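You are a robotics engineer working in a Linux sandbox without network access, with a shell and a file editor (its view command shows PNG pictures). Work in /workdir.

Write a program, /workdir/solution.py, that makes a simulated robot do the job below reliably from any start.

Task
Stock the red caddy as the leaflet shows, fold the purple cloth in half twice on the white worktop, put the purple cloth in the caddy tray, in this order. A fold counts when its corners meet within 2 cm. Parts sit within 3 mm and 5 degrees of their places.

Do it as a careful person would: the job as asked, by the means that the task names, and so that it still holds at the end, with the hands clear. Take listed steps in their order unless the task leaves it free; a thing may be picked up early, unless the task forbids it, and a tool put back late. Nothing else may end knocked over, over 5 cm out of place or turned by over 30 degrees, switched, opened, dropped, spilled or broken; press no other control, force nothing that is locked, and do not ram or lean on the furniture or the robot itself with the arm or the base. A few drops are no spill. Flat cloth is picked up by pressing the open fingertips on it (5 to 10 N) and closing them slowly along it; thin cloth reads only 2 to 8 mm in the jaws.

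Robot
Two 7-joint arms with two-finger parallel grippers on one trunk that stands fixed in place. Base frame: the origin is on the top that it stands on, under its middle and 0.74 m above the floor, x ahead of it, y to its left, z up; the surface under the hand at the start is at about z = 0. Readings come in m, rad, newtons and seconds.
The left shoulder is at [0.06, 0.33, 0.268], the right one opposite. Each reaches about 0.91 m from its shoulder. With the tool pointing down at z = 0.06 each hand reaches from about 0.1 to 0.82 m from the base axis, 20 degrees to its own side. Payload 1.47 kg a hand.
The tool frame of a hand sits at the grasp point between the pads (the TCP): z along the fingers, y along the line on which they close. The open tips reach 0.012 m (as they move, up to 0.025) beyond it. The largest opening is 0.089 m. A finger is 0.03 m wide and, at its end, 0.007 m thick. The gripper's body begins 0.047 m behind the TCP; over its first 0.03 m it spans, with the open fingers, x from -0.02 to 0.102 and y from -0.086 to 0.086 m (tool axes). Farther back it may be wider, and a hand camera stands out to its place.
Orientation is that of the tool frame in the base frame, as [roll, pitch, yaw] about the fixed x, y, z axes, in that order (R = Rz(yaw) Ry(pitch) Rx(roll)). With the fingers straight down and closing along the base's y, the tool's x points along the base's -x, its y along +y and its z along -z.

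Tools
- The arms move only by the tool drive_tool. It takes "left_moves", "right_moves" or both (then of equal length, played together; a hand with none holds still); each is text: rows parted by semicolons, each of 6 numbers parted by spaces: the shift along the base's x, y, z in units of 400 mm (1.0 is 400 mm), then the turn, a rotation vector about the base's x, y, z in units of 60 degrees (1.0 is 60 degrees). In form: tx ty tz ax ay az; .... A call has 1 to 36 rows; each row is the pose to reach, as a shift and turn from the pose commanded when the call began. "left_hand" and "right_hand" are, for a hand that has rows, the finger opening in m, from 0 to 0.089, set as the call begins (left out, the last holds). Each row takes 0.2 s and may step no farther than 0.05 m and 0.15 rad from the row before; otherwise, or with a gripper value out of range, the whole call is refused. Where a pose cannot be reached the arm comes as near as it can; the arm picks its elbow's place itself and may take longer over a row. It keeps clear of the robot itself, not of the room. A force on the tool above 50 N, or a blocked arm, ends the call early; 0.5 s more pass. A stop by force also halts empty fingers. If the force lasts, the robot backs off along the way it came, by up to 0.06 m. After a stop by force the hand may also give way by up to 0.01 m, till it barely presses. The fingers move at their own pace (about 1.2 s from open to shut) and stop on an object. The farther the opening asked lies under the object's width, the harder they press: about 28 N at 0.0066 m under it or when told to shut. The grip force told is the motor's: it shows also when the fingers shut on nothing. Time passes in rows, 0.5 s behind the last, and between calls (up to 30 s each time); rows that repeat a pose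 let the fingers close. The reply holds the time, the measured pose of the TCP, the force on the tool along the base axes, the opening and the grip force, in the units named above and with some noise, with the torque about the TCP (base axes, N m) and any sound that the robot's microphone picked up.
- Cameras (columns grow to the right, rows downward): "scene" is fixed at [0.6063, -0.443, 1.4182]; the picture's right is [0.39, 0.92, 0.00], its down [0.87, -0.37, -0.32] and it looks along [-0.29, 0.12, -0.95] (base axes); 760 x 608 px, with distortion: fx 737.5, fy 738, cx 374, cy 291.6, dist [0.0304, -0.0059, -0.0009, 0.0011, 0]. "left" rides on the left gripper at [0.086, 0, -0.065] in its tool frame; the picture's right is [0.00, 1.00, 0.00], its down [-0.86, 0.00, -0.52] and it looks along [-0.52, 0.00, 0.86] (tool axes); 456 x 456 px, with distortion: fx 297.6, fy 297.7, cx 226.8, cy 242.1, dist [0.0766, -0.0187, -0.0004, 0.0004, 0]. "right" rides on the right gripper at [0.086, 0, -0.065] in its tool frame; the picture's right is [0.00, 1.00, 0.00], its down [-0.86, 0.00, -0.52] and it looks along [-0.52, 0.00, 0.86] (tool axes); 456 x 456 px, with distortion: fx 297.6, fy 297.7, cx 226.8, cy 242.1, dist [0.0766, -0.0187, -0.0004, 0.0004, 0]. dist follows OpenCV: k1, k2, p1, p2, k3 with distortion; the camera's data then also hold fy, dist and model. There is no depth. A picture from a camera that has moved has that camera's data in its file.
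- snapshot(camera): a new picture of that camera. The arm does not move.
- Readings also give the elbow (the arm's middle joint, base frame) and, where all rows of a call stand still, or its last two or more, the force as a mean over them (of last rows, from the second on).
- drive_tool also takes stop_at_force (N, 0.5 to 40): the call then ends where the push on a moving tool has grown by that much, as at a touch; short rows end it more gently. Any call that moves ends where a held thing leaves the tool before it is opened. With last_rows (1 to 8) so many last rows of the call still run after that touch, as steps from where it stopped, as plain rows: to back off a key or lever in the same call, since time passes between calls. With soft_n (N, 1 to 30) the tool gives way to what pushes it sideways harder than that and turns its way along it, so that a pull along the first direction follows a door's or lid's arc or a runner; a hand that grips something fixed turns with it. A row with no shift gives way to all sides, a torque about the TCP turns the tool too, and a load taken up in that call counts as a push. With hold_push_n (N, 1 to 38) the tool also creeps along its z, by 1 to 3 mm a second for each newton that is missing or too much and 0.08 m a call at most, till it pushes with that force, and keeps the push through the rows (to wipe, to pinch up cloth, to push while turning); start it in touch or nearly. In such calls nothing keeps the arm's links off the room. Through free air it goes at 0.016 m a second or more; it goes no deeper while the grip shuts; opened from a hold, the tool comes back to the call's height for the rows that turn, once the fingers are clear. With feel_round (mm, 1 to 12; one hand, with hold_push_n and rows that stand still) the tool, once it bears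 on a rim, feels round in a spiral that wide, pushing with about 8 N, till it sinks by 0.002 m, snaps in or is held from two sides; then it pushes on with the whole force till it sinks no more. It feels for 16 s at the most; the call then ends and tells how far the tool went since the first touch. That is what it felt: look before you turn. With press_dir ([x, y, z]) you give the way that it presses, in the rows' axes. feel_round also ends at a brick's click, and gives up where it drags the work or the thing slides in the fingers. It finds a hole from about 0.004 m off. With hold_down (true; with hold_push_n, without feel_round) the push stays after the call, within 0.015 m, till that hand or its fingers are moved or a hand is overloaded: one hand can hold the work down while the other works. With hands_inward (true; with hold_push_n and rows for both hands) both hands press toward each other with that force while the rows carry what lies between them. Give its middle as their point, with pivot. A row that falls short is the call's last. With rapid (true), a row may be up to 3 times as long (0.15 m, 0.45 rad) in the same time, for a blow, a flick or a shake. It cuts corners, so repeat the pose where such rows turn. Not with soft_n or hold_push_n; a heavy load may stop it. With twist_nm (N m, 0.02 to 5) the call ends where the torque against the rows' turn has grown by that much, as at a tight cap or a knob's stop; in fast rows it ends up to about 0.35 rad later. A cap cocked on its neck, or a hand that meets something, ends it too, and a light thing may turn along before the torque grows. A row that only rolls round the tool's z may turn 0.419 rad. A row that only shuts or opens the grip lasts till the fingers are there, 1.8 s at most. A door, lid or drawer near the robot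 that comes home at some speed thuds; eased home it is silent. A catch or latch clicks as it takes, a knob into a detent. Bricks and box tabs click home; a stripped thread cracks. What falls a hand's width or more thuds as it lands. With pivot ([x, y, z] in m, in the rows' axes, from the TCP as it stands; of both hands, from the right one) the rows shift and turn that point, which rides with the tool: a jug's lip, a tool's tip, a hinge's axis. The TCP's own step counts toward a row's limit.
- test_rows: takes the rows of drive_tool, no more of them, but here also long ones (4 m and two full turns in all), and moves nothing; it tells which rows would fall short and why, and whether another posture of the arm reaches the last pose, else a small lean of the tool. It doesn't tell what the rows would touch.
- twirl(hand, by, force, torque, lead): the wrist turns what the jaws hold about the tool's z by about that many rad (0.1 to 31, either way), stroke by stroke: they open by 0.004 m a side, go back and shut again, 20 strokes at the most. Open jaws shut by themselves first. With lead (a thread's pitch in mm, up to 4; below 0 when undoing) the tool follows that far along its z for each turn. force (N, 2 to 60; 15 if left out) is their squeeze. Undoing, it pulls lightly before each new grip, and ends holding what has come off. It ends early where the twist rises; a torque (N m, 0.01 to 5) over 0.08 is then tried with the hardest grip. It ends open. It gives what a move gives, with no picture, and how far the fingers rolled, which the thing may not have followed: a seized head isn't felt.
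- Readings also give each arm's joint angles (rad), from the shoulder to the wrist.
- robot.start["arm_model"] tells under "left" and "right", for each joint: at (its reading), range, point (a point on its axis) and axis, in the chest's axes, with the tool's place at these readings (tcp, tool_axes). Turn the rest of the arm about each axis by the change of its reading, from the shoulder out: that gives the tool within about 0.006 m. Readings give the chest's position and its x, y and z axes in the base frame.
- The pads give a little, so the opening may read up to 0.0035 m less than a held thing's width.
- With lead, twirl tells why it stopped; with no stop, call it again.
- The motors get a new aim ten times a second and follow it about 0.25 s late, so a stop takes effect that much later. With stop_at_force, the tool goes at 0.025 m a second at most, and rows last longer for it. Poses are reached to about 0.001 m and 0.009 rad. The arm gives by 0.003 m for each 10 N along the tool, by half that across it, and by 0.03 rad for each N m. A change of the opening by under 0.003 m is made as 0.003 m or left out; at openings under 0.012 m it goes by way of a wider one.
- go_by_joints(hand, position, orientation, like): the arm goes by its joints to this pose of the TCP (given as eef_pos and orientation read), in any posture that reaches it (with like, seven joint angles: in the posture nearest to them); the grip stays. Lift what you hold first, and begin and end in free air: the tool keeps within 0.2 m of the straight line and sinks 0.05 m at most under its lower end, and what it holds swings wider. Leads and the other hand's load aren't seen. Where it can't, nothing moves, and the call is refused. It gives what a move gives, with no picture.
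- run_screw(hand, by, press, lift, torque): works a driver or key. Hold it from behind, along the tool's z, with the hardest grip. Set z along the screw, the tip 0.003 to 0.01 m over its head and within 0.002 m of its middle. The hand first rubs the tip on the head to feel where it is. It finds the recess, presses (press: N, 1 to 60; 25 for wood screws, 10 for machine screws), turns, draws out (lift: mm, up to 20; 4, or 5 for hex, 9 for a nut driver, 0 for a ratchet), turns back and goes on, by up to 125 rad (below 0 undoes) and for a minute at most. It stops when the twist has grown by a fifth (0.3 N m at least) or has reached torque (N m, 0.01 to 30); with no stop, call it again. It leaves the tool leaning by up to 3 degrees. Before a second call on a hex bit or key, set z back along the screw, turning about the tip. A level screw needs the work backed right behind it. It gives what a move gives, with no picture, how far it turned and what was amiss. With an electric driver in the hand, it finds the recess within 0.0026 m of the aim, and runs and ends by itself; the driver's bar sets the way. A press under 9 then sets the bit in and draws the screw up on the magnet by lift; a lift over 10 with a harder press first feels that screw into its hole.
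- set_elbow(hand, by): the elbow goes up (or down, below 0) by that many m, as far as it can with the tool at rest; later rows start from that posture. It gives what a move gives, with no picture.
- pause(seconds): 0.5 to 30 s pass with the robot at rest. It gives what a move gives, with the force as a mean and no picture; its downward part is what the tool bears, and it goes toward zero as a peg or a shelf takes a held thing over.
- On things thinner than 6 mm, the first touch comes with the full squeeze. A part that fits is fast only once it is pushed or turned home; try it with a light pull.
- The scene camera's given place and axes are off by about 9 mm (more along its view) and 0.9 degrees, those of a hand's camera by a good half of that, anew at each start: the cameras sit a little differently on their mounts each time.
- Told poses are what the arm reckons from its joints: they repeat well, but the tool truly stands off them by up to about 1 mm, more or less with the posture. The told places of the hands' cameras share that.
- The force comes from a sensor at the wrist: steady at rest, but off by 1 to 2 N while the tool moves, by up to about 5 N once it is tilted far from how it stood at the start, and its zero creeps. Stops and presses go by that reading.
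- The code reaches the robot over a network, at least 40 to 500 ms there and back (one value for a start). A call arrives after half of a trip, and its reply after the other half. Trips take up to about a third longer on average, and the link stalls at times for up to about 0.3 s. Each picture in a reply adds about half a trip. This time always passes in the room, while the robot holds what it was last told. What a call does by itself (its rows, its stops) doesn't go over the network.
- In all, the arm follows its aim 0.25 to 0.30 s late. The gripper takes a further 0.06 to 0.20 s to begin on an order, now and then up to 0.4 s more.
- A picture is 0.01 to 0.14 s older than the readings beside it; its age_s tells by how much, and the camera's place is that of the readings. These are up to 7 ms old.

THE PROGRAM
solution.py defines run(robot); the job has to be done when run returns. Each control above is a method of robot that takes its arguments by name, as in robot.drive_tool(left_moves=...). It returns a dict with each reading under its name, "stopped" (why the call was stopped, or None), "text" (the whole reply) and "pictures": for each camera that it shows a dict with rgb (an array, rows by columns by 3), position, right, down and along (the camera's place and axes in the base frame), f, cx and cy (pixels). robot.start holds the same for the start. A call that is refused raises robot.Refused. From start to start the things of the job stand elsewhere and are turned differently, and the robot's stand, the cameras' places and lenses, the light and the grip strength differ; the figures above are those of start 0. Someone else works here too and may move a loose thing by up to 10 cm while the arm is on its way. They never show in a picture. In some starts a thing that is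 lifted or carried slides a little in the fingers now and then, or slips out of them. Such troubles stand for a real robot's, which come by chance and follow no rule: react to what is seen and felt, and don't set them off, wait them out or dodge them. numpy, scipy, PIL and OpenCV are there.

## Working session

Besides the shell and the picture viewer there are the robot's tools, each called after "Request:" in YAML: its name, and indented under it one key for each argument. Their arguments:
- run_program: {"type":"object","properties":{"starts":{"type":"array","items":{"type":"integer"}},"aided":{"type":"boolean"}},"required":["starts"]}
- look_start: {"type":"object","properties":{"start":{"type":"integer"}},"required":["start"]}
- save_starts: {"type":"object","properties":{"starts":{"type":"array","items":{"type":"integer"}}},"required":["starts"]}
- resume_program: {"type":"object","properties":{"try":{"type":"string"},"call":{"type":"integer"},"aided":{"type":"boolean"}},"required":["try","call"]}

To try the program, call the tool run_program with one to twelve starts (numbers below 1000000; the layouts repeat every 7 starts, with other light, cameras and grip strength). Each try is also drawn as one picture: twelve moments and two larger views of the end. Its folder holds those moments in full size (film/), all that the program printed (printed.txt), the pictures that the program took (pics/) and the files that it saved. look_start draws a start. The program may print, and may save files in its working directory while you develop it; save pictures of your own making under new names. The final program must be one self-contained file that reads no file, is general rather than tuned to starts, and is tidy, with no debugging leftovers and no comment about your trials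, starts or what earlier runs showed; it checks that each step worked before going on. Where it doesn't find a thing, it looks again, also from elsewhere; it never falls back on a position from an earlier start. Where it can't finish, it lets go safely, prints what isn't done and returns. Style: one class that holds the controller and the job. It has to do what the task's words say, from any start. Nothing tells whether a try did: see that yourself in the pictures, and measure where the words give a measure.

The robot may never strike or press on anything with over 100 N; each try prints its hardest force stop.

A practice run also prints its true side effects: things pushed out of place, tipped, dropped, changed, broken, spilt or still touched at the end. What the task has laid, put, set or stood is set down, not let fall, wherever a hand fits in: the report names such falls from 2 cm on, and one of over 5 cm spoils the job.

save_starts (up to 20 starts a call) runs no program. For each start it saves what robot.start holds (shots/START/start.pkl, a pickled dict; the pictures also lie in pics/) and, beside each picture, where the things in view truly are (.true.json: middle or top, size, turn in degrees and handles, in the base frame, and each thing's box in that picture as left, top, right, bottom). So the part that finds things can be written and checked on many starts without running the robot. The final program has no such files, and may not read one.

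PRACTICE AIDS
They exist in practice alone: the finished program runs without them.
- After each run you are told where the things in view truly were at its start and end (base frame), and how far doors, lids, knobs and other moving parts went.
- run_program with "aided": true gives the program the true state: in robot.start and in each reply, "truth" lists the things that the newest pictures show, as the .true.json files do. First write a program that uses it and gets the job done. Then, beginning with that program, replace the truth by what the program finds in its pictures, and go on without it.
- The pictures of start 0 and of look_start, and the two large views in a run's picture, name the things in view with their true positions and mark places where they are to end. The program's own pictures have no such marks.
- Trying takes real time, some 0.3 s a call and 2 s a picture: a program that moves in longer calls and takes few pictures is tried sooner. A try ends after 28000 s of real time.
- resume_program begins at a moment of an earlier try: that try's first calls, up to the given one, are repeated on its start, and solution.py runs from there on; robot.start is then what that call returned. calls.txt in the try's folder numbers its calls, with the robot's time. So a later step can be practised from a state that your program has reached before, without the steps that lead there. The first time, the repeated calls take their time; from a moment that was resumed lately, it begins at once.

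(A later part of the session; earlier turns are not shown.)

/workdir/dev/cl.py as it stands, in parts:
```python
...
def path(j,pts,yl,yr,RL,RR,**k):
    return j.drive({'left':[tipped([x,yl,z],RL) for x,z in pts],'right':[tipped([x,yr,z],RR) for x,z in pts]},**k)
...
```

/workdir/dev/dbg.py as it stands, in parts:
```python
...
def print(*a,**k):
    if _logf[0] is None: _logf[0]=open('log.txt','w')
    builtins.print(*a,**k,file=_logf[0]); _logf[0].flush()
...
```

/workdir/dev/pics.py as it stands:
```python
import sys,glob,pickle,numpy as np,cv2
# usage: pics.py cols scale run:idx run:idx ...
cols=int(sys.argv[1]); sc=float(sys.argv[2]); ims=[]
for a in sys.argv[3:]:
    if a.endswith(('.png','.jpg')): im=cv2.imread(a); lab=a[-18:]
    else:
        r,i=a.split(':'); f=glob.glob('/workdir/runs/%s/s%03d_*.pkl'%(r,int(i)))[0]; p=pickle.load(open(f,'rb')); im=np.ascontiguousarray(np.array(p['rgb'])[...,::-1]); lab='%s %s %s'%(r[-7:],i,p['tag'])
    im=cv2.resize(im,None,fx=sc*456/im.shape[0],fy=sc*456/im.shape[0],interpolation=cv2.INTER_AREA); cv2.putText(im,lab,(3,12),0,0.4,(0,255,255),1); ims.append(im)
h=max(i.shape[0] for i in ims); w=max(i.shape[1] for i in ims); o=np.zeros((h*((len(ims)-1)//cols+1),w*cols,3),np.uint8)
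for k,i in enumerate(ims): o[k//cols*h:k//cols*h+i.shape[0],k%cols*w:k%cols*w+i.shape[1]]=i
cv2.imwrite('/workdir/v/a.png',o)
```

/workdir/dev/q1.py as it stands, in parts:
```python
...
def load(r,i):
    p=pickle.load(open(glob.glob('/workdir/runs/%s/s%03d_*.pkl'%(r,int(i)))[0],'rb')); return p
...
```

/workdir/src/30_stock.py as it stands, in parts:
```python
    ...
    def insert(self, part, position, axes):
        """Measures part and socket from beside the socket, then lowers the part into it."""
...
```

```bash
cd /workdir; cut -c1-200 runs/087_start110/log.txt | head -30; echo; cut -c1-200 runs/087_start112/log.txt | head -30; cat src/30_stock.py
```

```text
KIND ('lay_out', 2, 'left')
Trying again: the developer can did not get over its socket
  [137.1]  drive_tool right [0.1183 0.1629 0.172 ] w 0.0492 F [-3.1, -2.0, 14.3] q [-0.55 -0.52  1.83  1.96  0.56  1.14 -0.28] SHORT 
      ['right hand out of reach, approached as far as the arm can: row 3 (row 3: the arm would meet the other arm; short by 0.016 m and 0.035 rad)']
  [140.1]  drive_tool right [0.1181 0.1625 0.1753] w 0.0817 F [-0.6, -1.0, -0.5] q [-0.54 -0.51  1.83  1.96  0.55  1.15 -0.28] SHORT 
      ['right hand out of reach, approached as far as the arm can: row 1 (row 1: the arm would meet the other arm; short by 0.016 m and 0.0 rad)']
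  [140.1] SOUND heard: thud
Trying again: the fallen developer can is not where it was
  REFUSED go_by_joints it found no way there; nothing moved
  REFUSED go_by_joints it found no way there; nothing moved
Trying again: the fallen developer can is not where it was
Trying again: the fallen developer can is not where it was
Trying again: the fallen developer can is not where it was
Trying again: the fallen developer can is not where it was
Trying again: the fallen developer can is not where it was
Trying again: the fallen developer can is not where it was
Trying again: the fallen developer can is not where it was
Giving up: the developer can could not be stocked. Not done: stock the caddy; fold the cloth twice and put it in the tray.
real 863

KIND ('fold_first', 2, 'left')
Trying again: the dye can does not go into its socket
  [361.1]  drive_tool right [0.1432 0.2186 0.1425] w 0.024 F [0.2, 0.3, -0.2] q [ 0.9   0.43  0.6   1.81 -0.28  0.99  2.4 ] SHORT 
      ['right hand out of reach, approached as far as the arm can: row 17 (row 17: the arm would meet the other arm; short by 0.008 m and 0.035 rad)']
Trying again: the right hand could not get to its place
  [363.9]  drive_tool right [0.1444 0.2182 0.1422] w 0.024 F [0.1, 0.4, -0.3] q [ 0.89  0.43  0.6   1.81 -0.28  0.98  2.4 ] SHORT 
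      ['right hand out of reach, approached as far as the arm can: row 2 (row 2: the arm would meet the other arm; short by 0.015 m and 0.087 rad)']
  [368.2]  drive_tool right [0.1444 0.2188 0.1426] w 0.0538 F [0.1, 0.5, 0.2] q [ 0.9   0.43  0.59  1.81 -0.28  0.99  2.4 ] SHORT 
      ['right hand out of reach, approached as far as the arm can: row 2 (row 2: the arm would meet the other arm; short by 0.02 m and 0.0 rad)']
  [369.0]  drive_tool right [0.1443 0.219  0.1438] w 0.0538 F [0.2, 0.3, 0.1] q [ 0.9   0.43  0.59  1.81 -0.28  0.99  2.39] SHORT 
      ['right hand out of reach, approached as far as the arm can: row 1 (row 1: the arm would meet the other arm; short by 0.037 m and 0.0 rad)']
  REFUSED go_by_joints it found no way there; nothing moved
  REFUSED go_by_joints it found no way there; nothing moved
  REFUSED go_by_joints it found no way there; nothing moved
  REFUSED go_by_joints it found no way there; nothing moved
  REFUSED go_by_joints it found no way there; nothing moved
  REFUSED go_by_joints it found no way there; nothing moved
Trying again: the hand can't get a look at the fallen crayon
  REFUSED go_by_joints it found no way there; nothing moved
  REFUSED go_by_joints it found no way there; nothing moved
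  REFUSED go_by_joints it found no way there; nothing moved
  REFUSED go_by_joints it found no way there; nothing moved
  REFUSED go_by_joints it found no way there; nothing moved
  REFUSED go_by_joints it found no way there; nothing moved
Trying again: the hand can't get a look at the fallen crayon
  REFUSED go_by_joints it found no way there; nothing moved
  REFUSED go_by_joints it found no way there; nothing moved
  REFUSED go_by_joints it found no way there; nothing moved
  REFUSED go_by_joints it found no way there; nothing moved
  REFUSED go_by_joints it found no way there; nothing moved
    # ------------------------------------------------------------ the caddy

    def search_caddy(self, hand):
        """Looks from one place after another till the caddy shows; returns that view."""
        for eye, side in (((0.42, 0.08, 0.36), -15), ((0.40, -0.12, 0.40), -30), ((0.42, 0.22, 0.40), 15),
                          ((0.45, 0.0, 0.50), 0)):
            view = self.look_from(hand, eye, at_height(eye - 0.2 * heading(side), 0.0), side)
            if view is None:
                continue
            self.white[hand] = self.white[hand] * white_of(view)
            view = self.look(hand)
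            place = rough_caddy(view)
            if place is not None:
                self.caddy = place
                return view
        raise Trouble("the caddy was not found")

    def calibrate(self, hand):
        """Finds the caddy, and from its rims seen from several sides how the hand's camera truly sits."""
        for height in (0.24, 0.28, 0.21):
            self.mount[hand] = np.zeros(6)
            views = [self.search_caddy(hand)]
            row = on_caddy(self.caddy, 0.0, 0.0, RIM_Z)
            for across_row, along_row, lower in ((0.18, 0.14, 0.0), (0.11, 0.0, 0.03), (0.12, -0.16, 0.0)):
                eye = on_caddy(self.caddy, across_row, along_row, height - lower)
                views.append(self.look_from(hand, eye, row, bearing(eye - row)))
            fit = fit_caddy([view for view in views if view is not None], self.caddy, PARTS)
            self.shift(hand, UP * (0.28 - self.aim[hand][0][2]))
            if fit is not None and fit[2] < 0.4:
                self.mount[hand], self.caddy = fit[:2]
                return
        raise Trouble("the caddy's sockets could not be measured")

    def refind_caddy(self, part=None):
        """Finds the caddy anew from over its tray, whatever stands in it or is held."""
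        eye = on_caddy(self.caddy, 0.2, 0.0, 0.33)
        self.glide(*aimed(eye, on_caddy(self.caddy, 0.06, 0.0, 0.0), self.caddy[2]), part, within=0.05)
        view = self.look("right")
        place, score = match_rims(view, self.caddy, PARTS, 0.004)
        if score < 0.3:
            place = rough_caddy(view)
            if place is None:
                raise Trouble("the caddy is not where it was")
            place = match_rims(view, place, PARTS, 0.02)[0]
        refitted = refit_caddy(view, place, PARTS, self.hidden_in(view, part))
        self.caddy = place if refitted is None else refitted

    def hidden_in(self, view, part):
        """The pixels that the stocked parts and the held one hide."""
        position, axes = self.pose("right")
        hidden = np.zeros_like(view.free)
        for other in self.stocked:
            hidden |= covered_by(view, above_rim(other), at_height(self.seat(other), RIM_Z), UP)
        if part is not None:
            hidden |= covered_by(view, part, position + axes @ self.held[0], axes @ self.held[1])
        return hidden

    def seat(self, part):
        return on_caddy(self.caddy, 0.0, part.seat, FLOOR_Z)

    def in_caddy(self, places, out):
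        """Whether places lie over the caddy, no farther than `out` from its row toward the tray."""
        across_row, along_row, _ = np.transpose((places - at_height(self.caddy, 0.0)) @ tool(self.caddy[2]))
        return (across_row > -TRAY[0]) & (across_row < out) & (np.abs(along_row) < TRAY[3])

    def obstacles(self, but=None):
        """Posts for the parts, wherever they are, and for the caddy's walls and its row."""
        posts = [BRACKET]
        for part in PARTS:
            if part in self.stocked:
                posts += posts_of(part, self.seat(part))
            elif part is not but and part.name in self.loose:
                posts += posts_of(part, *self.loose[part.name])
        along, out = np.arange(TRAY[2], TRAY[3] + 0.004, 0.007), np.arange(-TRAY[0], TRAY[1], 0.007)
        walls = [(x, y) for x in (-TRAY[0], 0.0, TRAY[0] - 0.002, TRAY[1] + 0.002) for y in along]
        walls += [(x, y) for x in out for y in (TRAY[2] - 0.002, TRAY[3] + 0.002)]
        return posts + [(*on_caddy(self.caddy, x, y, 0.0)[:2], 0.003, RIM_Z) for x, y in walls]

    # ------------------------------------------------------------ finding the parts

    def survey(self, wide):
        """Looks over the worktop from several sides and notes where the loose parts are."""
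        places = [(-20, 0.40), (-45, 0.40), (-70, 0.40), (-95, 0.40)]
        if wide:
            places = [(68, 0.66), (52, 0.55), (35, 0.45), (8, 0.40)] + places
        self.shift("right", UP * max(0.25 - self.aim["right"][0][2], 0.0), jaws=JAWS_OPEN)
        views = [self.look("right") for way, radius in places
                 if self.swing("right", self.around("right", way, radius, 0.3), tool(way))]
        grid = plan_grid(WORKTOP[0], WORKTOP[1] if wide else (WORKTOP[1][0], -0.1), 0.004, 0.0).reshape(-1, 3)
        for x, y, radius, _ in TALL:
            grid = grid[np.hypot(grid[:, 0] - x, grid[:, 1] - y) > radius + 0.01]
        on_row = grid[self.in_caddy(grid, TRAY[0])] + UP * RIM_Z
        coarse = plan_grid(*WORKTOP, 0.015, 0.015).reshape(-1, 3)
        purple, shown = (sum(pick(view.free & mask, project(view, coarse)) for view, mask in zip(views, masks))
                         for masks in ([view.masks["purple"] for view in views], [True] * len(views)))
        self.heap = [(x, y, 0.012, HEAP_Z) for x, y, _ in coarse[purple > 0.5 * shown]]
        self.loose = {}
        for part in sorted(PARTS, key=lambda p: p.paint[0][0] == "white"):
            if part in self.stocked:
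                pose = (self.seat(part), UP)
            else:
                *pose, score = best_pose(views, part, *standing_poses(np.vstack([grid, on_row])))
                if wide and score < 0.5:
                    *lying, lying_score = best_pose(views, part, *lying_poses(part, grid[::2], (0.002, 0.022), 15))
                    pose, score = (lying, lying_score) if lying_score > score else (pose, score)
                if score < 0.25:
                    continue
                self.loose[part.name] = tuple(pose)
            for view in views:
                view.free &= ~(covered_by(view, part, *pose) & ~view.masks["white"])

    def refresh(self, view, wanted):
        """Checks the standing parts against a new view; returns whether the wanted one was seen."""
        seen = False
        for part in PARTS:
            foot, axis = self.loose.get(part.name, (None, None))
            if foot is None or axis[2] < 0.98 or not paint_share(view, part, foot[None], axis[None])[1][0]:
                continue
            for spread in (0.012, 0.125):
                places = plan_grid(foot[:2] - spread, foot[:2] + spread, 0.002, foot[2]).reshape(-1, 3)
                found, _, score = best_pose([view], part, *standing_poses(places))
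                if score > 0.45:
                    found = fit_part([view], part, lambda v: (found + np.r_[v, 0.0], UP), np.full(2, 0.01))[0]
                    self.loose[part.name] = (found, UP)
                    seen |= part is wanted
                    break
        return seen

    def measure_lying(self, part):
        """Looks at a fallen part from close by and from several sides; returns its foot and axis."""
        foot, axis = self.loose[part.name]
        middle = foot + axis * height_of(part) / 2
        out = middle - self.base("right")
        ahead = np.interp(np.hypot(*out[:2]), (0.12, 0.3), (0.22, 0.12))
        views = []
        for side in bearing(out) + np.array([-45, -10, 30, -75, -105, 60, -130]):
            if len(views) < 3:
                views += filter(None, [self.look_from("right", middle + ahead * heading(side) + UP * 0.27, middle, side)])
        if len(views) < 2:
            raise Trouble(f"the hand can't get a look at the fallen {part.name}")
        places = plan_grid(middle[:2] - 0.045, middle[:2] + 0.045, 0.004, 0.0).reshape(-1, 3)
        foot, axis, _ = best_pose(views, part, *lying_poses(part, places, np.arange(0.002, 0.045, 0.007), 10))
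        floor = FLOOR_Z * self.in_caddy(middle, TRAY[1])
        *pose, score = max((fit_lying(views, part, end, way, floor)
                            for end, way in ((foot, axis), (foot + axis * height_of(part), -axis))), key=lambda f: f[2])
        if score < 0.45:
            raise Trouble(f"the fallen {part.name} is not where it was")
        self.loose[part.name] = tuple(pose)
        return pose

    def measure_held(self, part, view):
        """Corrects the held part's foot and axis in the tool frame by a view."""
        if self.opening("right") < part.grip * 0.55:
            raise Trouble(f"the {part.name} slipped out of the hand")
        position, axes = self.pose("right")
        foot, axis = self.held
        pads = float((UP * 0.008 - foot) @ axis)
        slide, tilt, aside = (g.reshape(-1, 1) for g in np.meshgrid(
            np.arange(-0.004, 0.02, 0.0007), np.radians(np.arange(-5, 5.1, 0.5)), (-0.0008, 0.0, 0.0008)))
        sideways = np.cross((0, 1, 0), axis)
        tilted = unit(axis + tilt * sideways)
        feet = foot + pads * axis - (pads + slide) * tilted + aside * sideways
        foot, axis, _ = best_pose([view], part, position + feet @ axes.T, tilted @ axes.T)
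        foot, axis, share = fit_part([view], part, bent(foot, axis, pads),
                                     np.array([0.0005, 0.0005, 0.001, 0.01, 0.01]), reaches=(3, 2))
        if share > 0.4:
            self.held = (foot - position) @ axes, axis @ axes

    # ------------------------------------------------------------ handling the parts

    def route(self, goal):
        """A line for the right hand that keeps off its column, the worktop's edges and the parts that stand about."""
        start = self.aim["right"][0]
        if np.hypot(*(goal - start)[:2]) < 0.1:
            return np.array([start, goal])
        grid = plan_grid(*WORKTOP, 0.01, 0.0)
        cost = 1 + 30000 * nearness(np.linalg.norm(grid - self.base("right"), axis=2), 0.205)
        cost += 80 * nearness(np.minimum(grid[..., :2] - WORKTOP[0], WORKTOP[1] - grid[..., :2]).min(2), 0.2)
        for x, y, _, _ in TALL:
            cost += 300 * nearness(np.linalg.norm(grid - (x, y, 0), axis=2), 0.15)
        for foot in [foot for foot, _ in self.loose.values()] + [self.seat(part) for part in self.stocked]:
            cost += 60 * nearness(np.linalg.norm((grid - foot)[..., :2], axis=2), 0.12)
        cost += 30 * nearness(np.linalg.norm(grid - on_caddy(self.caddy, 0.0, TRAY[2], 0.0), axis=2), 0.14)
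        return cheapest_way(grid, cost, start, goal)

    def glide(self, position, axes, part=None, jaws=None, within=0.004):
        """Takes the right hand to a pose: up, across no higher than needed, and down; slowly if it holds a part."""
        points = hand_points(jaws or self.opening("right"))[::3]
        if part is not None:
            points = np.vstack([points, part_points(part, *self.held)])
        step = 0.035 if part is None else 0.016
        poses = [self.aim["right"]] + self.along("right", self.route(position), axes, step)
        posts = np.array(self.obstacles() + self.heap)
        heights = []
        for at, turned in poses:
< truncated lines 246-262 >
            roll = wrap(bearing(position - self.base("right")) - yaw_of(axes))
            room = clearance(points @ axes.T + position, posts)
            cost += sum(nearness(np.linalg.norm(position - p) + 0.05 * np.linalg.norm(axes - a), 0.05) for p, a in self.tried)
            if room > 0.0015 and abs(roll) < 168:
                ranked.append((cost + abs(roll) / 900 - min(room, 0.012) / 0.02, position, axes))
        line = self.route(at_height(options[0][1] + aside, max(options[0][1][2] + 0.06, 0.2)))
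        for _, position, axes in sorted(ranked, key=lambda option: option[0])[:16]:
            visit = [(at, axes) for at in (position + UP * 0.055, position, position + UP * 0.04, line[-1])]
            if self.reaches("right", *self.along("right", line, axes, 0.035)[::-4][::-1], *visit):
                self.tried.append((position, axes))
                return position, axes
        return None

    def take(self, part, position, axes):
        """Lowers the open hand round a part and closes on it."""
        if self.move("right", (position, axes), step=0.01, stop_at_force=4, rest=1):
            raise Trouble(f"the hand met something on its way down to the {part.name}")
        self.set_jaws("right", 0.0)
        if not part.grip * 0.75 < self.opening("right") < part.grip + 0.002:
            raise Trouble(f"the {part.name} was not between the fingers")
        foot, axis = self.loose.pop(part.name)
        self.held = (foot - position) @ axes * (1, 0, 1), unit(axis @ axes * (1, 0, 1))

    def pick_standing(self, part):
        """Takes a standing part by its top."""
        opening = min(part.grip + 0.024, JAWS_OPEN)
        for _ in range(4):
            foot = self.loose[part.name][0]
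            pads = foot + UP * (height_of(part) - part.depth - 0.008)
            out = foot - self.base("right")
            least = np.interp(np.hypot(*out[:2]), (0.11, 0.14, 0.2, 0.21), (20, 14, 7, 0))
            options = []
            for lean in (least, least + 8, least + 16):
                for roll in range(-150, 151, 15) if lean == 0 else range(-30, 31, 15):
                    axes = tool(bearing(out) + roll, lean)
                    options.append((lean / 30 + abs(roll) / 600, pads - 0.008 * axes[:, 2], axes))
            grasp = self.best_grasp(options, opening, part)
            if grasp is None:
                raise Trouble(f"there is no room to take the {part.name}")
            position, axes = grasp
            above = at_height(position, foot[2] + height_of(part) + 0.045)
            self.glide(above + unit(out) * least / 700, axes, jaws=opening)
            if not self.refresh(self.look("right"), part):
                raise Trouble(f"the {part.name} is not where it was")
            moved = self.loose[part.name][0] - foot
            if np.linalg.norm(moved) < 0.008:
                self.move("right", (above + moved - UP * 0.01, axes))
                return self.take(part, position + moved, axes)
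        raise Trouble(f"the {part.name} does not stay put")

    def carried_to(self, foot, axes, axis=UP):
        """The tool pose, turned as little as may be from `axes`, that has the held part at `foot` along `axis`."""
        way = np.cross(axes @ self.held[1], axis)
        axes = turn(unit(way) * np.arctan2(np.linalg.norm(way), axes @ self.held[1] @ axis)) @ axes
        return foot - axes @ self.held[0], axes

    def let_go(self, part, gap, away):
        self.held = None
        self.set_jaws("right", min(part.grip + gap, JAWS_OPEN))
        self.shift("right", away, step=0.025)

    def set_in_tray(self, part):
        """Sets the held part down in the middle of the tray by touch: upright if the grasp allows, else on its side."""
        foot = on_caddy(self.caddy, 0.135, -0.02, FLOOR_Z)
        way = bearing(foot - self.base("right"))
        axes, axis = tool(way - 15, 30 * self.held[0][0] / height_of(part)), UP
        if self.held[1][2] > -0.5:
            camera_at_top = self.held[1][0] > 0
            axes, axis = tool(way - 145 * camera_at_top), heading(way + (-145 if camera_at_top else 180))
            foot = on_caddy(self.caddy, 0.16, 0.02, FLOOR_Z + part.grip / 2) - axis * height_of(part) / 2
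        position, axes = self.carried_to(foot, axes, axis)
        self.glide(position + UP * 0.04, axes, part)
        self.measure_held(part, self.look("right"))
        position, axes = self.carried_to(foot, axes, axis)
        self.move("right", (position + UP * 0.03, axes), (position - UP * 0.012, axes), step=0.004, stop_at_force=2)
        self.let_go(part, 0.03, -0.05 * axes[:, 2] + UP * 0.03)
        self.loose[part.name] = (foot, axis)

    def pick_lying(self, part, ways):
        """Takes a fallen part in an early one of these ways (height up it, yaw from its axis, lean, roll) that fits."""
        foot, axis = self.loose[part.name]
        for opening in (part.grip + 0.018, part.grip + 0.008):
            options = []
            for height, yaw, lean, roll in ways:
                axes = turn(axis * np.radians(roll)) @ tool(bearing(axis) + yaw, lean)
                lowest = (hand_points(part.grip) @ axes.T)[:, 2].min()
                depth = min(part.grip / 2 - 0.003, 0.014 + abs(lean) / 4000 + abs(roll) / 2000) + 0.012 * abs(axis[2])
                options.append((len(options) / 60,
                                foot + axis * height - axes[:, 2] * (depth + lowest) / axes[2, 2], axes))
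            grasp = self.best_grasp(options, opening, part)
            if grasp is not None:
                self.glide(grasp[0] + UP * (part.grip + 0.015), grasp[1], jaws=opening)
                self.take(part, *grasp)
                return True
        return False

    def roll_free(self, part):
        """Rolls a fallen part away from what it lies against, with the shut fingers on its back."""
        foot, axis = self.loose[part.name]
        posts, side = self.obstacles(but=part) + TALL, heading(bearing(axis) + 90)
        side = max(side, -side, key=lambda s: clearance(part_points(part, foot + 0.03 * s, axis), posts))
        top = foot + axis * height_of(part) * 0.45 + UP * (part.grip / 2 + tip_reach(0.0))
        options = [(abs(ahead), top + ahead * side, tool(bearing(side) + yaw))
                   for yaw in (0, 180) for ahead in (-0.005, 0.0, 0.005, 0.008)]
        grasp = self.best_grasp(options, 0.0, part)
        if grasp is None:
            raise Trouble(f"there is no room to get at the fallen {part.name}")
        self.glide(grasp[0] + UP * 0.02, grasp[1], jaws=0.0)
        self.shift("right", -UP * 0.028, step=0.002, stop_at_force=2)
        stroke = 2 * (0.013 - (grasp[0] - top) @ side)
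        self.shift("right", np.zeros(3), hold_push_n=4, rest=3)
        self.shift("right", side * stroke, step=0.002, hold_push_n=4, rest=4)
        self.shift("right", UP * 0.02, step=0.004)
        self.loose[part.name] = (foot + side * stroke / 2, axis)

    def stand_up(self, part):
        """Stands a fallen part up in the tray; where it lies awkwardly, it is first laid there the right way round."""
        length = height_of(part)
        for _ in range(5):
            foot, axis = self.measure_lying(part)
            hard = max(foot[2], foot[2] + axis[2] * length) < FLOOR_Z + part.grip / 2 + 0.003
            if hard and self.pick_lying(part, [(length * 0.76, 180, lean, 0) for lean in (-45, -38)]):
                return self.set_in_tray(part)
            if self.pick_lying(part, [(length * share, yaw, lean, roll)
                                      for lean, roll in ((0, 0), (0, 12), (0, -12), (20, 0), (-20, 0), (0, 24), (0, -24))
                                      for share in (0.5, 0.65, 0.35, 0.78) for yaw in (180, 0)]):
                self.set_in_tray(part)
            else:
                self.roll_free(part)
            self.shift("right", UP * max(0.22 - self.aim["right"][0][2], 0.0), jaws=JAWS_OPEN)
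        raise Trouble(f"the fallen {part.name} could not be stood up")

    def socket_pose(self, part):
        """The tool pose that seats the held part, or holds it a few millimetres short where the hand needs that."""
        options = []
        for yaw in range(-180, 180, 6):
            position, axes = self.carried_to(self.seat(part), tool(yaw))
            options += [(short / 0.015, position + UP * short, axes) for short in (0.0, 0.005, 0.01)]
        return self.best_grasp(options, part.grip + 0.008, part, 0.065 * heading(self.caddy[2]))

    def upright_in_socket(self, part, axes):
        """The tool pose near `axes` that has the held part in its socket; it leans off the other arm if it must."""
        for lean in (0, 2, 4):
            axis = unit(UP + np.radians(lean) * unit(self.seat(part) - self.base("left")))
            position, axes = self.carried_to(self.seat(part) + 0.02 * (UP - axis), axes, axis)
            if self.reaches("right", (position + UP * 0.06, axes), (position, axes)):
                break
        return position, axes

    def insert(self, part, position, axes):
        """Measures part and socket from beside the socket, then lowers the part into it."""
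        short = round((position + axes @ self.held[0])[2] - FLOOR_Z, 4)
        refound = False
        for attempt in range(4):
            beside = self.carried_to(on_caddy(self.caddy, 0.065, part.seat, RIM_Z + 0.025), axes)
            if np.linalg.norm(beside[0] - self.aim["right"][0]) < 0.08:
                self.move("right", beside, step=0.016, rest=1)
            else:
                self.glide(*beside, part)
            view = self.look("right")
            self.measure_held(part, view)
            position, axes = self.pose("right")
            place = refit_caddy(view, self.caddy, PARTS, self.hidden_in(view, part))
            if place is not None:
                self.caddy = place
            elif not refound:
                refound = True
                self.refind_caddy(part)
                continue
            drift = self.aim["right"][0] - position, turn_between(axes, self.aim["right"][1])
            position, axes = self.upright_in_socket(part, axes)
            position, axes = position + drift[0], turn(drift[1]) @ axes
            over = position + UP * (RIM_Z - FLOOR_Z + 0.012)
            if self.move("right", (over + UP * 0.008, axes), (over, axes), step=0.016, rest=1) \
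                    or not self.arrived("right", over):
                raise Trouble(f"the {part.name} did not get over its socket")
            self.move("right", (position + UP * (short or -0.003), axes), step=0.005, stop_at_force=3, rest=1)
            if self.opening("right") < part.grip * 0.55:
                raise Trouble(f"the {part.name} slipped out of the hand")
            if attempt and (self.pose("right")[0] - position)[2] > 0.02:
                self.move("right", self.aim["right"], hold_push_n=8, feel_round=3, press_dir=[0, 0, -1], rest=2)
                self.move("right", (at_height(self.aim["right"][0], position[2] + short), axes),
                          step=0.005, stop_at_force=3)
            if (self.pose("right")[0] - position)[2] < 0.016:
                return self.leave_row(part)
            self.shift("right", UP * 0.02)
        raise Trouble(f"the {part.name} does not go into its socket")

    def leave_row(self, part):
        """Lets go of a seated part and takes the hand out toward the tray, rising no more than it must."""
        def room(way):
            spreads = (points + way[0] + share * way[1] - UP * 0.008 for share in np.linspace(0.1, 1.0, 10))
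            return min(0.002, *(clearance(spread, posts) for spread in spreads))

        self.let_go(part, 0.012, UP * 0.035)
        position, axes = self.aim["right"]
        points = position + hand_points(self.opening("right"))[::3] @ axes.T
        posts = self.obstacles() + posts_of(part, self.seat(part))
        up, out = max(((UP * rise, 0.09 * heading(self.caddy[2] + aside))
                       for rise in np.arange(0.005, 0.06, 0.005) for aside in (0, 15, -15)), key=room)
        self.move("right", (position + up, axes), (position + up + out, axes), step=0.025)

    def is_seated(self, part):
        """Whether the part shows in its socket, seen from over the tray."""
        places = np.vstack([self.seat(part) + plan_grid((-0.003, -0.003), (0.0035, 0.0035), 0.001, rise).reshape(-1, 3)
                            for rise in RIM_Z - FLOOR_Z + np.arange(0.0, 0.045, 0.002)])
        for along_row in min(part.seat, 0.03) + np.array([0.0, -0.05]):
            eye = on_caddy(self.caddy, 0.19, along_row, 0.28)
            self.glide(*aimed(eye, self.seat(part) + UP * 0.02, bearing(eye - self.seat(part))), jaws=JAWS_OPEN, within=0.05)
            foot, _, score = best_pose([self.look("right")], above_rim(part), *standing_poses(places))
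            if score > 0.4 and foot[2] < RIM_Z + 0.009:
                return True
        return False

    def stock_part(self, part):
        if part.name not in self.loose:
            raise Trouble(f"the {part.name} was not found")
        if self.loose[part.name][1][2] < 0.98:
            self.stand_up(part)
        self.pick_standing(part)
        target = self.socket_pose(part)
        if target is None:
            self.set_in_tray(part)
            self.pick_standing(part)
            target = self.socket_pose(part)
        if target is None:
            raise Trouble(f"the hand has no room at the {part.name}'s socket")
        self.insert(part, *target)
        if not self.is_seated(part):
            raise Trouble(f"the {part.name} does not show in its socket")

    def free_hand(self, part):
        """After a mishap: sets down what the right hand still holds, and opens it."""
        self.shift("right", np.zeros(3), rest=4)
        if self.held is not None and self.opening("right") > part.grip * 0.55:
            try:
                self.set_in_tray(part)
            except Trouble:
                self.shift("right", -UP * 0.2 * (self.opening("right") > part.grip * 0.55), step=0.005, stop_at_force=2)
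        self.let_go(part, 0.03, UP * 0.06)
        self.shift("right", UP * max(0.22 - self.aim["right"][0][2], 0.0))
        self.swing("right", self.around("right", 35, 0.4, 0.27), tool(35))

    def stock(self):
        self.survey(wide=False)
        for part in PARTS:
            self.tried = []
            for attempt in range(9):
                try:
                    if attempt:
                        self.free_hand(part)
                        self.refind_caddy()
                        if self.is_seated(part):
                            break
                        self.survey(wide=True)
                    self.stock_part(part)
                    break
                except Trouble as trouble:
                    print(f"Trying again: {trouble}")
            else:
                raise Trouble(f"the {part.name} could not be stocked")
            self.loose.pop(part.name, None)
            self.stocked.append(part)
```

```bash
cd /workdir; sed -n 213,232p src/30_stock.py; python3 - <<'E'
import pickle,glob,numpy as np
np.set_printoptions(precision=3,suppress=True,linewidth=200)
for run,lo,hi in (('087_start110',12,22),):
  for f in sorted(glob.glob('/workdir/runs/%s/s0*.pkl'%run))[lo:hi]:
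    p=pickle.load(open(f,'rb')); s=p['state']
    t={x['name']:x for x in p['truth'] or []}
    print(f[-14:-4],round(s['time_s']),np.array(s['right_eef_pos']),s['right_width'],np.round(s['right_joint angles'],1),t.get('developer can',{}).get('centre'))
E
awk '$2>120 && $2<142' runs/087_start110/calls.txt | tr '\n' ';'
```

```text
            roll = wrap(bearing(position - self.base("right")) - yaw_of(axes))
            room = clearance(points @ axes.T + position, posts)
            cost += sum(nearness(np.linalg.norm(position - p) + 0.05 * np.linalg.norm(axes - a), 0.05) for p, a in self.tried)
            if room > 0.0015 and abs(roll) < 168:
                ranked.append((cost + abs(roll) / 900 - min(room, 0.012) / 0.02, position, axes))
        line = self.route(at_height(options[0][1] + aside, max(options[0][1][2] + 0.06, 0.2)))
        for _, position, axes in sorted(ranked, key=lambda option: option[0])[:16]:
            visit = [(at, axes) for at in (position + UP * 0.055, position, position + UP * 0.04, line[-1])]
            if self.reaches("right", *self.along("right", line, axes, 0.035)[::-4][::-1], *visit):
                self.tried.append((position, axes))
                return position, axes
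        return None

    def take(self, part, position, axes):
        """Lowers the open hand round a part and closes on it."""
        if self.move("right", (position, axes), step=0.01, stop_at_force=4, rest=1):
            raise Trouble(f"the hand met something on its way down to the {part.name}")
        self.set_jaws("right", 0.0)
        if not part.grip * 0.75 < self.opening("right") < part.grip + 0.002:
            raise Trouble(f"the {part.name} was not between the fingers")
s012_right 37 [ 0.197 -0.706  0.3  ] 0.0888 [-1.3 -0.3  0.   2.1  0.   1.3 -0. ] [0.216, -0.559, 0.067]
s013_right 38 [ 0.025 -0.728  0.3  ] 0.0888 [-1.7 -0.3  0.   2.1  0.   1.3 -0. ] [0.216, -0.559, 0.067]
s014_right 45 [ 0.22  -0.461  0.179] 0.0759 [-1.1 -0.9  0.4  2.8  0.3  1.3 -0.3] [0.216, -0.559, 0.067]
s015_right 60 [ 0.174 -0.003  0.177] 0.0513 [-0.3 -1.   1.2  2.4  0.9  1.6  0.1] [0.216, -0.559, 0.067]
s016_right 71 [ 0.207 -0.003  0.223] 0.0883 [-0.4 -1.1  1.1  2.3  0.9  1.6  0.3] [0.216, -0.559, 0.067]
s017_right 77 [ 0.094 -0.621  0.178] 0.0757 [-1.5 -0.6  0.   2.7  0.   1.  -0. ] [0.216, -0.559, 0.067]
s018_right 95 [0.174 0.058 0.176] 0.0513 [-0.2 -0.7  1.3  2.3  0.7  1.2 -0.8] [0.216, -0.559, 0.067]
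s019_right 108 [0.208 0.058 0.223] 0.0888 [-0.4 -0.9  1.2  2.1  0.9  1.5  0.5] [0.216, -0.559, 0.067]
s020_right 114 [ 0.216 -0.558  0.179] 0.0759 [-1.1 -0.6  0.1  2.7  0.1  1.  -0.1] [0.216, -0.559, 0.067]
s021_right 132 [0.174 0.157 0.176] 0.0492 [-0.6 -0.5  1.8  2.   0.5  1.1 -0.4] [0.177, 0.169, 0.113]
73 120.3 s drive_tool;74 120.5 s test_rows;75 120.5 s test_rows;76 120.5 s test_rows;77 128.4 s drive_tool;78 132.0 s drive_tool;79 132.1 s snapshot;80 132.3 s test_rows;81 134.3 s drive_tool;82 135.8 s drive_tool;83 137.1 s drive_tool;84 137.9 s drive_tool;85 139.3 s drive_tool;86 140.1 s drive_tool;87 140.8 s drive_tool;
```

```bash
cd /workdir; sed -n 200,212p src/30_stock.py; python3 dev/pics.py 4 0.85 087_start110:20 087_start110:21 087_start110:22 087_start110:23; ls runs/087_start110 | grep -v pkl; ls runs/087_start110/film | head -14
```

```text
        heights = np.max(heights - 0.02 * np.abs(np.subtract.outer(*[np.arange(len(poses))] * 2)), axis=1)
        path = [(at_height(at, z), turned) for (at, turned), z in zip(poses, heights)]
        if self.move("right", *path, (position, axes), step=step + 0.011, jaws=jaws, rest=1):
            raise Trouble(self.state["stopped"])
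        if not self.arrived("right", position, within):
            raise Trouble("the right hand could not get to its place")

    def best_grasp(self, options, opening, part, aside=0.0):
        """Of (cost, position, axes) options, the cheapest with room for the fingers that the arm gets to and from."""
        points = np.vstack([hand_points(opening), hand_points(min(opening, part.grip))])
        posts = [post for post in self.obstacles(but=part) + TALL if np.hypot(*(options[0][1][:2] - post[:2])) < 0.22]
        ranked = []
        for cost, position, axes in options:
calls.txt
film
film.png
log.txt
pics
printed.txt
solution.py
00_0s.png
01_24s.png
02_51s.png
03_77s.png
04_103s.png
05_128s.png
06_161s.png
07_226s.png
08_320s.png
09_406s.png
10_534s.png
11_635s.png
```

View /workdir/v/a.png

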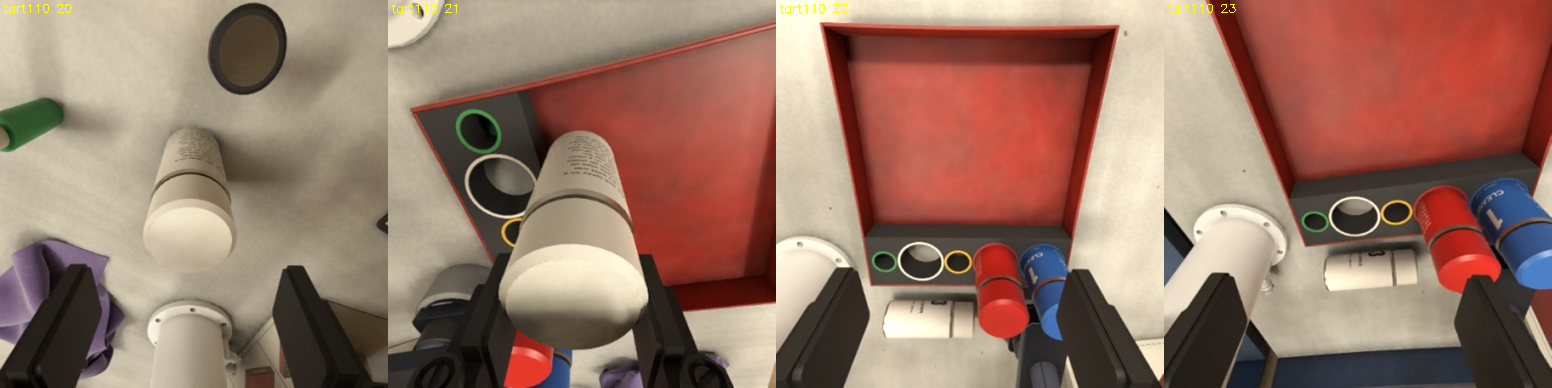

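```bash
cd /workdir; python3 - <<'E'
import pickle,glob,numpy as np
np.set_printoptions(precision=3,suppress=True,linewidth=200)
last=None
for f in sorted(glob.glob('/workdir/runs/087_start112/s0*.pkl'))[12:]:
    p=pickle.load(open(f,'rb')); s=p['state']
    t={x['name']:x for x in p['truth'] or []}
    c=t.get('red caddy',{}).get('centre'); k=t.get('marking crayon',{}).get('centre')
    key=(str(c) if c else (last or [0])[0],str(k) if k else (last or [0,0])[1],s['right_width']<0.06)
    if key!=last: print(f[-14:-10],round(s['time_s']),np.array(s['right_eef_pos']),s['right_width'],np.round(s['right_joint angles'],1),c,k)
    last=key
E
tail -22 runs/087_start112/log.txt | grep -v REFUSED | cut -c1-150
```

```text
s012 40 [ 0.197 -0.706  0.299] 0.089 [-1.2 -0.3  0.   2.1  0.   1.3 -0. ] None [0.267, -0.491, 0.043]
s015 64 [ 0.171 -0.004  0.176] 0.0515 [-0.2 -1.2  1.1  2.5  1.   1.5  0.2] [0.217, 0.095, 0.021] None
s016 77 [ 0.205 -0.004  0.223] 0.089 [-0.4 -1.1  1.1  2.3  0.9  1.7  0.3] [0.217, 0.095, 0.021] None
s018 103 [0.172 0.057 0.176] 0.0493 [-0.1 -0.7  1.3  2.3  0.7  1.2 -0.7] [0.217, 0.095, 0.021] None
s019 110 [0.173 0.057 0.174] 0.0486 [-0.2 -0.7  1.4  2.2  0.7  1.2 -0.7] [0.271, 0.099, 0.021] [0.267, -0.491, 0.043]
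s022 145 [0.358 0.155 0.173] 0.0486 [-1.3 -0.9  1.9  1.4  0.7  1.5 -0.8] [0.303, 0.097, 0.021] [0.267, -0.491, 0.043]
s023 174 [0.287 0.147 0.152] 0.0493 [-1.1 -0.9  1.8  1.7  0.8  1.5 -0.3] [0.303, 0.098, 0.021] [0.267, -0.491, 0.043]
s024 192 [0.294 0.127 0.253] 0.0816 [ 1.1  0.2 -0.1  1.8  0.2  1.3 -2. ] [0.303, 0.098, 0.021] None
s036 242 [0.258 0.059 0.176] 0.0515 [-0.5 -0.8  1.4  2.2  0.8  1.3 -0.8] [0.303, 0.098, 0.021] None
s037 255 [0.291 0.059 0.223] 0.089 [-0.8 -0.9  1.3  2.   0.9  1.6  0.3] [0.303, 0.098, 0.021] None
s039 281 [0.26  0.16  0.176] 0.0512 [-1.2 -0.9  1.9  1.5  0.8  1.7 -0.2] [0.303, 0.098, 0.021] [0.267, -0.491, 0.043]
s040 294 [0.292 0.142 0.224] 0.089 [-1.  -0.9  1.6  1.7  0.9  1.6  0.7] [0.303, 0.098, 0.021] None
s041 302 [ 0.322 -0.621  0.149] 0.0579 [-1.2 -0.2  0.4  2.4  0.1  0.8 -0.1] None [0.267, -0.491, 0.043]
s043 335 [0.292 0.109 0.223] 0.089 [-0.9 -0.6  1.6  1.8  0.7  1.4  0.6] [0.303, 0.098, 0.021] None
s044 341 [ 0.266 -0.491  0.131] 0.0477 [-0.9 -0.6  0.3  2.9  0.2  0.9 -0.2] None [0.267, -0.491, 0.043]
s045 376 [0.317 0.097 0.253] 0.0538 [ 0.7  0.   0.4  2.  -0.2  1.1  1.2] [0.339, 0.07, 0.021] None
s046 379 [0.338 0.137 0.227] 0.089 [0.6 0.3 0.4 1.7 0.  1.2 1.5] [0.339, 0.07, 0.021] [0.104, 0.217, 0.012]
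s057 416 [0.354 0.069 0.254] 0.0538 [ 0.7  0.   0.3  2.  -0.1  1.1  1.1] [0.339, 0.07, 0.021] None
s058 420 [0.337 0.136 0.227] 0.089 [0.7 0.3 0.3 1.7 0.1 1.2 1.5] [0.339, 0.07, 0.021] [0.104, 0.217, 0.012]
s069 458 [0.353 0.069 0.253] 0.0538 [ 0.7  0.   0.3  2.  -0.2  1.1  1.1] [0.339, 0.07, 0.021] None
s070 461 [0.337 0.136 0.227] 0.089 [0.7 0.3 0.3 1.7 0.1 1.2 1.5] [0.339, 0.07, 0.021] [0.104, 0.217, 0.012]
s081 500 [0.352 0.068 0.254] 0.0538 [ 0.7  0.   0.3  2.  -0.1  1.1  1.1] [0.339, 0.07, 0.021] None
s082 503 [0.337 0.136 0.227] 0.089 [0.7 0.3 0.3 1.7 0.  1.2 1.5] [0.339, 0.07, 0.021] [0.104, 0.217, 0.012]
s093 542 [0.354 0.068 0.253] 0.0538 [ 0.7  0.   0.3  2.  -0.2  1.1  1.1] [0.339, 0.07, 0.021] None
s094 546 [0.337 0.136 0.227] 0.089 [0.7 0.3 0.3 1.7 0.1 1.2 1.5] [0.339, 0.07, 0.021] [0.104, 0.217, 0.012]
Trying again: the hand can't get a look at the fallen crayon
Trying again: the hand can't get a look at the fallen crayon
Trying again: the hand can't get a look at the fallen crayon
Giving up: the crayon could not be stocked. Not done: stock the caddy; fold the cloth twice and put it in the tray.
real 826
```

```bash
cd /workdir; grep -n "^def " src/10_vision.py | tr '\n' ' '; sed -n '/^def paint_share/,/^def standing_poses/p' src/10_vision.py | head -60; sed -n '/^def fit_part/,/^def fit_lying/p' src/10_vision.py | head -70; python3 - <<'E'
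import pickle,glob
p=pickle.load(open(glob.glob('/workdir/runs/087_start110/s021*')[0],'rb'))
print([t for t in p['truth'] if 'devel' in t['name']])
E
```

```text
3:def view_of(picture, mount, opening, white): 26:def remount(view, mount): 32:def project(view, points): 43:def pick(image, pixels): 50:def sample(image, pixels): 56:def plan_grid(low, high, step, z): 62:def white_of(view): 70:def peak(curves): 77:def across(view, points, tangents): 86:def rough_caddy(view): 106:def rim_points(caddy, parts, out=0.0): 114:def match_rims(view, caddy, parts, spread): 131:def measure_rims(view, caddy, parts, hidden=None): 145:def rim_misses(view, caddy, parts, good, pixels): 153:def fit_caddy(views, caddy, parts): 178:def refit_caddy(view, caddy, parts, hidden=None): 193:def facing(view, feet, axes): 201:def paint_share(view, part, feet, axes): 215:def edge_share(view, part, feet, axes): 244:def best_pose(views, part, feet, axes): 265:def standing_poses(places): 269:def lying_poses(part, places, rises, every): 276:def fit_lying(views, part, foot, axis, floor): 292:def bent(foot, axis, about): 303:def outline(view, part, foot, axis): 327:def outline_pixels(view, marks, foot, axis): 334:def fit_part(views, part, pose_of, spreads, reaches=(5, 3, 2)): 365:def covered_by(view, part, foot, axis): def paint_share(view, part, feet, axes):
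    """For each of many poses: how much of the part's colours shows there, and whether it is in sight."""
    toward = facing(view, feet, axes)[0]
    shares, sights = [], []
    for colour, low, high in part.paint:
        heights = np.linspace(low, high, int((high - low) / 0.015) + 3)[1:-1]
        pixels = project(view, feet[:, None] + heights[:, None] * axes[:, None]
                         + radius_at(part, heights)[:, None] * toward[:, None])
        shares.append(pick(view.masks[colour], pixels))
        sights.append(pick(view.free, pixels))
    shares, sights = np.hstack(shares), np.hstack(sights)
    return (shares & sights).sum(1) / np.maximum(sights.sum(1), 1), sights.mean(1) > 0.6


def edge_share(view, part, feet, axes):
    """For each of many poses: how much of the part's outline the picture's edges follow."""
    if not hasattr(view, "edges"):
        logs = cv2.GaussianBlur(np.log(view.rgb + 0.15), (0, 0), 0.9)
        gx, gy = cv2.Sobel(logs, -1, 1, 0, scale=1 / 8), cv2.Sobel(logs, -1, 0, 1, scale=1 / 8)
        xx, xy, yy = (cv2.GaussianBlur(g.sum(2), (0, 0), 1.2) for g in (gx * gx, gx * gy, gy * gy))
        view.edges = np.dstack([xx - yy, 2 * xy]) / (xx + yy + 4e-4)[..., None] * view.free[..., None]
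    toward, side, distance, eye_height = (v[:, None] for v in facing(view, feet, axes))
    feet, axes, top = feet[:, None], axes[:, None], height_of(part)
    heights = np.tile(np.linspace(0.06, 0.94, 7) * top, 2)[:, None]
    radii = radius_at(part, heights)
    cosine = np.minimum(radii / distance, 1.0)
    points = [feet + heights * axes + radii * (cosine * toward + np.repeat([[1], [-1]], 7, 0) * side
                                               * np.sqrt(1 - cosine ** 2))]
    tangents = [np.broadcast_to(axes, points[0].shape)]
    angles = np.radians([[-55], [-28], [0], [28], [55]])
    for radius, height, sign in [(*part.profile[0], np.where(eye_height < 0, -1, 1)),
                                 (*part.profile[-1], np.where(eye_height > top, -1, 1)),
                                 *((*line, 1) for line in part.lines)]:
        points.append(feet + height * axes + radius * (sign * np.cos(angles) * toward + np.sin(angles) * side))
        tangents.append(np.cos(angles) * side - sign * np.sin(angles) * toward)
    pixels, normals = across(view, np.concatenate(points, 1), np.concatenate(tangents, 1))
    edges = pick(view.edges, pixels)
    follows = edges[..., 0] * (normals[..., 0] ** 2 - normals[..., 1] ** 2) + edges[..., 1] * 2 * normals.prod(-1)
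    starts = [0, 7, *range(14, follows.shape[1], 5)]
    sums, counts = (np.add.reduceat(np.float32(a), starts, axis=1) for a in (follows, pick(view.free, pixels)))
    return (np.sqrt(np.maximum(sums, 0.0) * counts).sum(1) / np.maximum(counts.sum(1), 20)) ** 2


def best_pose(views, part, feet, axes):
    """The pose among many that the views bear out best, as (foot, axis, score from 0 to 1)."""
    colour, low, high = part.paint[0]
    hinted = np.zeros(len(feet), bool)
    for view in views:
        hinted |= pick(view.masks[colour] & view.free, project(view, feet + (0.3 * low + 0.7 * high) * axes))
    if hinted.any():
        feet, axes = feet[hinted], axes[hinted]
    total, count = np.zeros(len(feet)), np.zeros(len(feet))
    for view in views:
        for first in range(0, len(feet), 40000):
            some = np.arange(first, min(first + 40000, len(feet)))
            paint, sight = paint_share(view, part, feet[some], axes[some])
            count[some] += sight
            likely = sight & (paint > 0.4)
            total[some[likely]] += paint[likely] * edge_share(view, part, feet[some[likely]], axes[some[likely]])
    scores = total / np.maximum(count, min(len(views), 2))
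def fit_part(views, part, pose_of, spreads, reaches=(5, 3, 2)):
    """Fits the outline; `pose_of` makes (foot, axis) of values that are expected within `spreads` of zero.

    Returns the foot, the axis and the share of the outline that lies on edges.
    """
    values = np.zeros(len(spreads))
    for reach in reaches:
        found = []
        for view in views:
            marks = outline(view, part, *pose_of(values))
            pixels, normals = outline_pixels(view, marks, *pose_of(values))
            offsets = np.arange(-2 * reach - 4, 2 * reach + 5) / 2
            strips = pixels[:, None] + offsets[:, None] * normals[:, None]
            slope = np.linalg.norm(ndimage.gaussian_filter1d(sample(view.rgb, strips), 1.6, axis=1, order=1), axis=2)
            at, strength = peak((np.sqrt(slope) * np.exp(-0.5 * (offsets / (0.8 * reach + 0.5)) ** 2))[:, 3:-3])
            edge = pixels + (offsets[3] + at / 2)[:, None] * normals
            shown = pick(view.free, pixels)
            found.append((view, marks[shown], edge[shown], np.clip((strength[shown] - 0.05) / 0.08, 0.0, 1.0)))

        def misses(trial, weighted=True):
            rows = []
            for view, marks, edge, weight in found:
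                pixels, normals = outline_pixels(view, marks, *pose_of(trial))
                rows.append(np.sum((edge - pixels) * normals, axis=1) * (weight if weighted else 1.0))
            return np.concatenate(rows + [0.5 * trial / spreads] * weighted)

        values = least_squares(misses, values, loss="cauchy", f_scale=reach / 4, x_scale=spreads).x
    held = (np.abs(misses(values, False)) < 1.0) & (np.concatenate([weight for *_, weight in found]) > 0.2)
    return (*pose_of(values), held.sum() / max(len(held), 30))


def covered_by(view, part, foot, axis):
    """The pixels that a part hides."""
    toward, side = facing(view, foot, axis)[:2]
    angles = np.radians(np.arange(0, 360, 20))[:, None]
    points = np.vstack([foot + height * axis + (radius + 0.002) * (np.cos(angles) * toward + np.sin(angles) * side)
                        for radius, height in part.profile])
    mask = np.zeros(view.free.shape, np.uint8)
    cv2.fillConvexPoly(mask, cv2.convexHull(project(view, points).astype(np.int32)), 1)
    return mask > 0


[{'name': 'developer can', 'centre': [0.177, 0.169, 0.113], 'size': [0.052, 0.052, 0.134], 'yaw': -93.0, 'tilt': 1, 'foot_top_z': [0.046, 0.181]}]
```

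```bash
cd /workdir; cat > /tmp/t.py <<'E'
import sys; sys.path.insert(0,'/workdir')
import numpy as np, pickle, glob
from scipy.spatial.transform import Rotation
H={'cleaner can':(0.134,0.024),'dye can':(0.134,0.024),'developer can':(0.134,0.024),'pocket lamp':(0.104,0.009),'marking crayon':(0.086,0.005)}
rows=[]
for d in sorted(glob.glob('/workdir/runs/07[034]_*')+glob.glob('/workdir/runs/08[27]_*')):
    for f in sorted(glob.glob(d+'/s*_right.pkl')):
        p=pickle.load(open(f,'rb')); s=p['state']
        if not 0.013<s['right_width']<0.0525: continue
        pos=np.array(s['right_eef_pos']); R=Rotation.from_euler('xyz',s['right_orientation']).as_matrix()
        for t in p['truth'] or []:
            if t['name'] in H and np.linalg.norm(np.array(t['centre'])-pos)<0.09 and t.get('foot_top_z',[0])[0]>0.02 and t.get('tilt',0)<40:
                h,dp=H[t['name']]; c=np.array(t['centre'])-pos
                rows.append((f,t['name'],s['right_width'],np.r_[(c@R)[:2],-c[2]-(h/2-dp)],t.get('tilt',0),np.degrees(np.arccos(-R[2,2]))))
pickle.dump(rows,open('/tmp/held.pkl','wb'))
print(len(rows))
for f,n,w,c,t,lean in rows:
    if lean<3 and (abs(c[0])>0.004 or c[2]>0.006 or t>3): print(f[14:-10],n[:9],w,np.round(c*1000).astype(int),t)
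E
python3 /tmp/t.py
```

```text
332
070_start70/s018 cleaner c 0.0512 [ 5 -1 -4] 12
070_start70/s019 cleaner c 0.0515 [ 6 -1 -5] 14
070_start70/s032 cleaner c 0.0491 [ 6 -1 16] 1
070_start70/s034 cleaner c 0.0491 [ 6 -1 16] 3
070_start73/s036 pocket la 0.0332 [-9  0 21] 12
073_start76/s026 pocket la 0.0331 [-3  1 22] 5
073_start78/s067 marking c 0.0236 [1 0 8] 1
073_start85/s062 marking c 0.016 [ 0  1 16] 2
073_start85/s075 marking c 0.0236 [ 5 -1 -4] 0
073_start85/s077 marking c 0.0236 [ 5  0 -4] 0
074_start89/s018 dye can 0.0471 [-3  1 21] 31
074_start91/s039 marking c 0.016 [-13  -1  16] 2
074_start91/s052 marking c 0.024 [ 4  1 -5] 1
082_start103/s024 pocket la 0.0333 [-1  0  6] 0
082_start109/s018 dye can 0.0499 [ 3  1 19] 1
082_start99/s023 developer 0.0493 [-18   0  18] 18
087_start110/s021 developer 0.0492 [12  1 20] 1
087_start111/s018 dye can 0.0512 [ 0 -1  8] 2
087_start112/s018 dye can 0.0493 [ 8  1 20] 1
087_start116/s030 dye can 0.0511 [ 5  0 -4] 0
087_start116/s039 marking c 0.0155 [15  0 21] 14
087_start118/s018 dye can 0.0512 [0 1 7] 2
```

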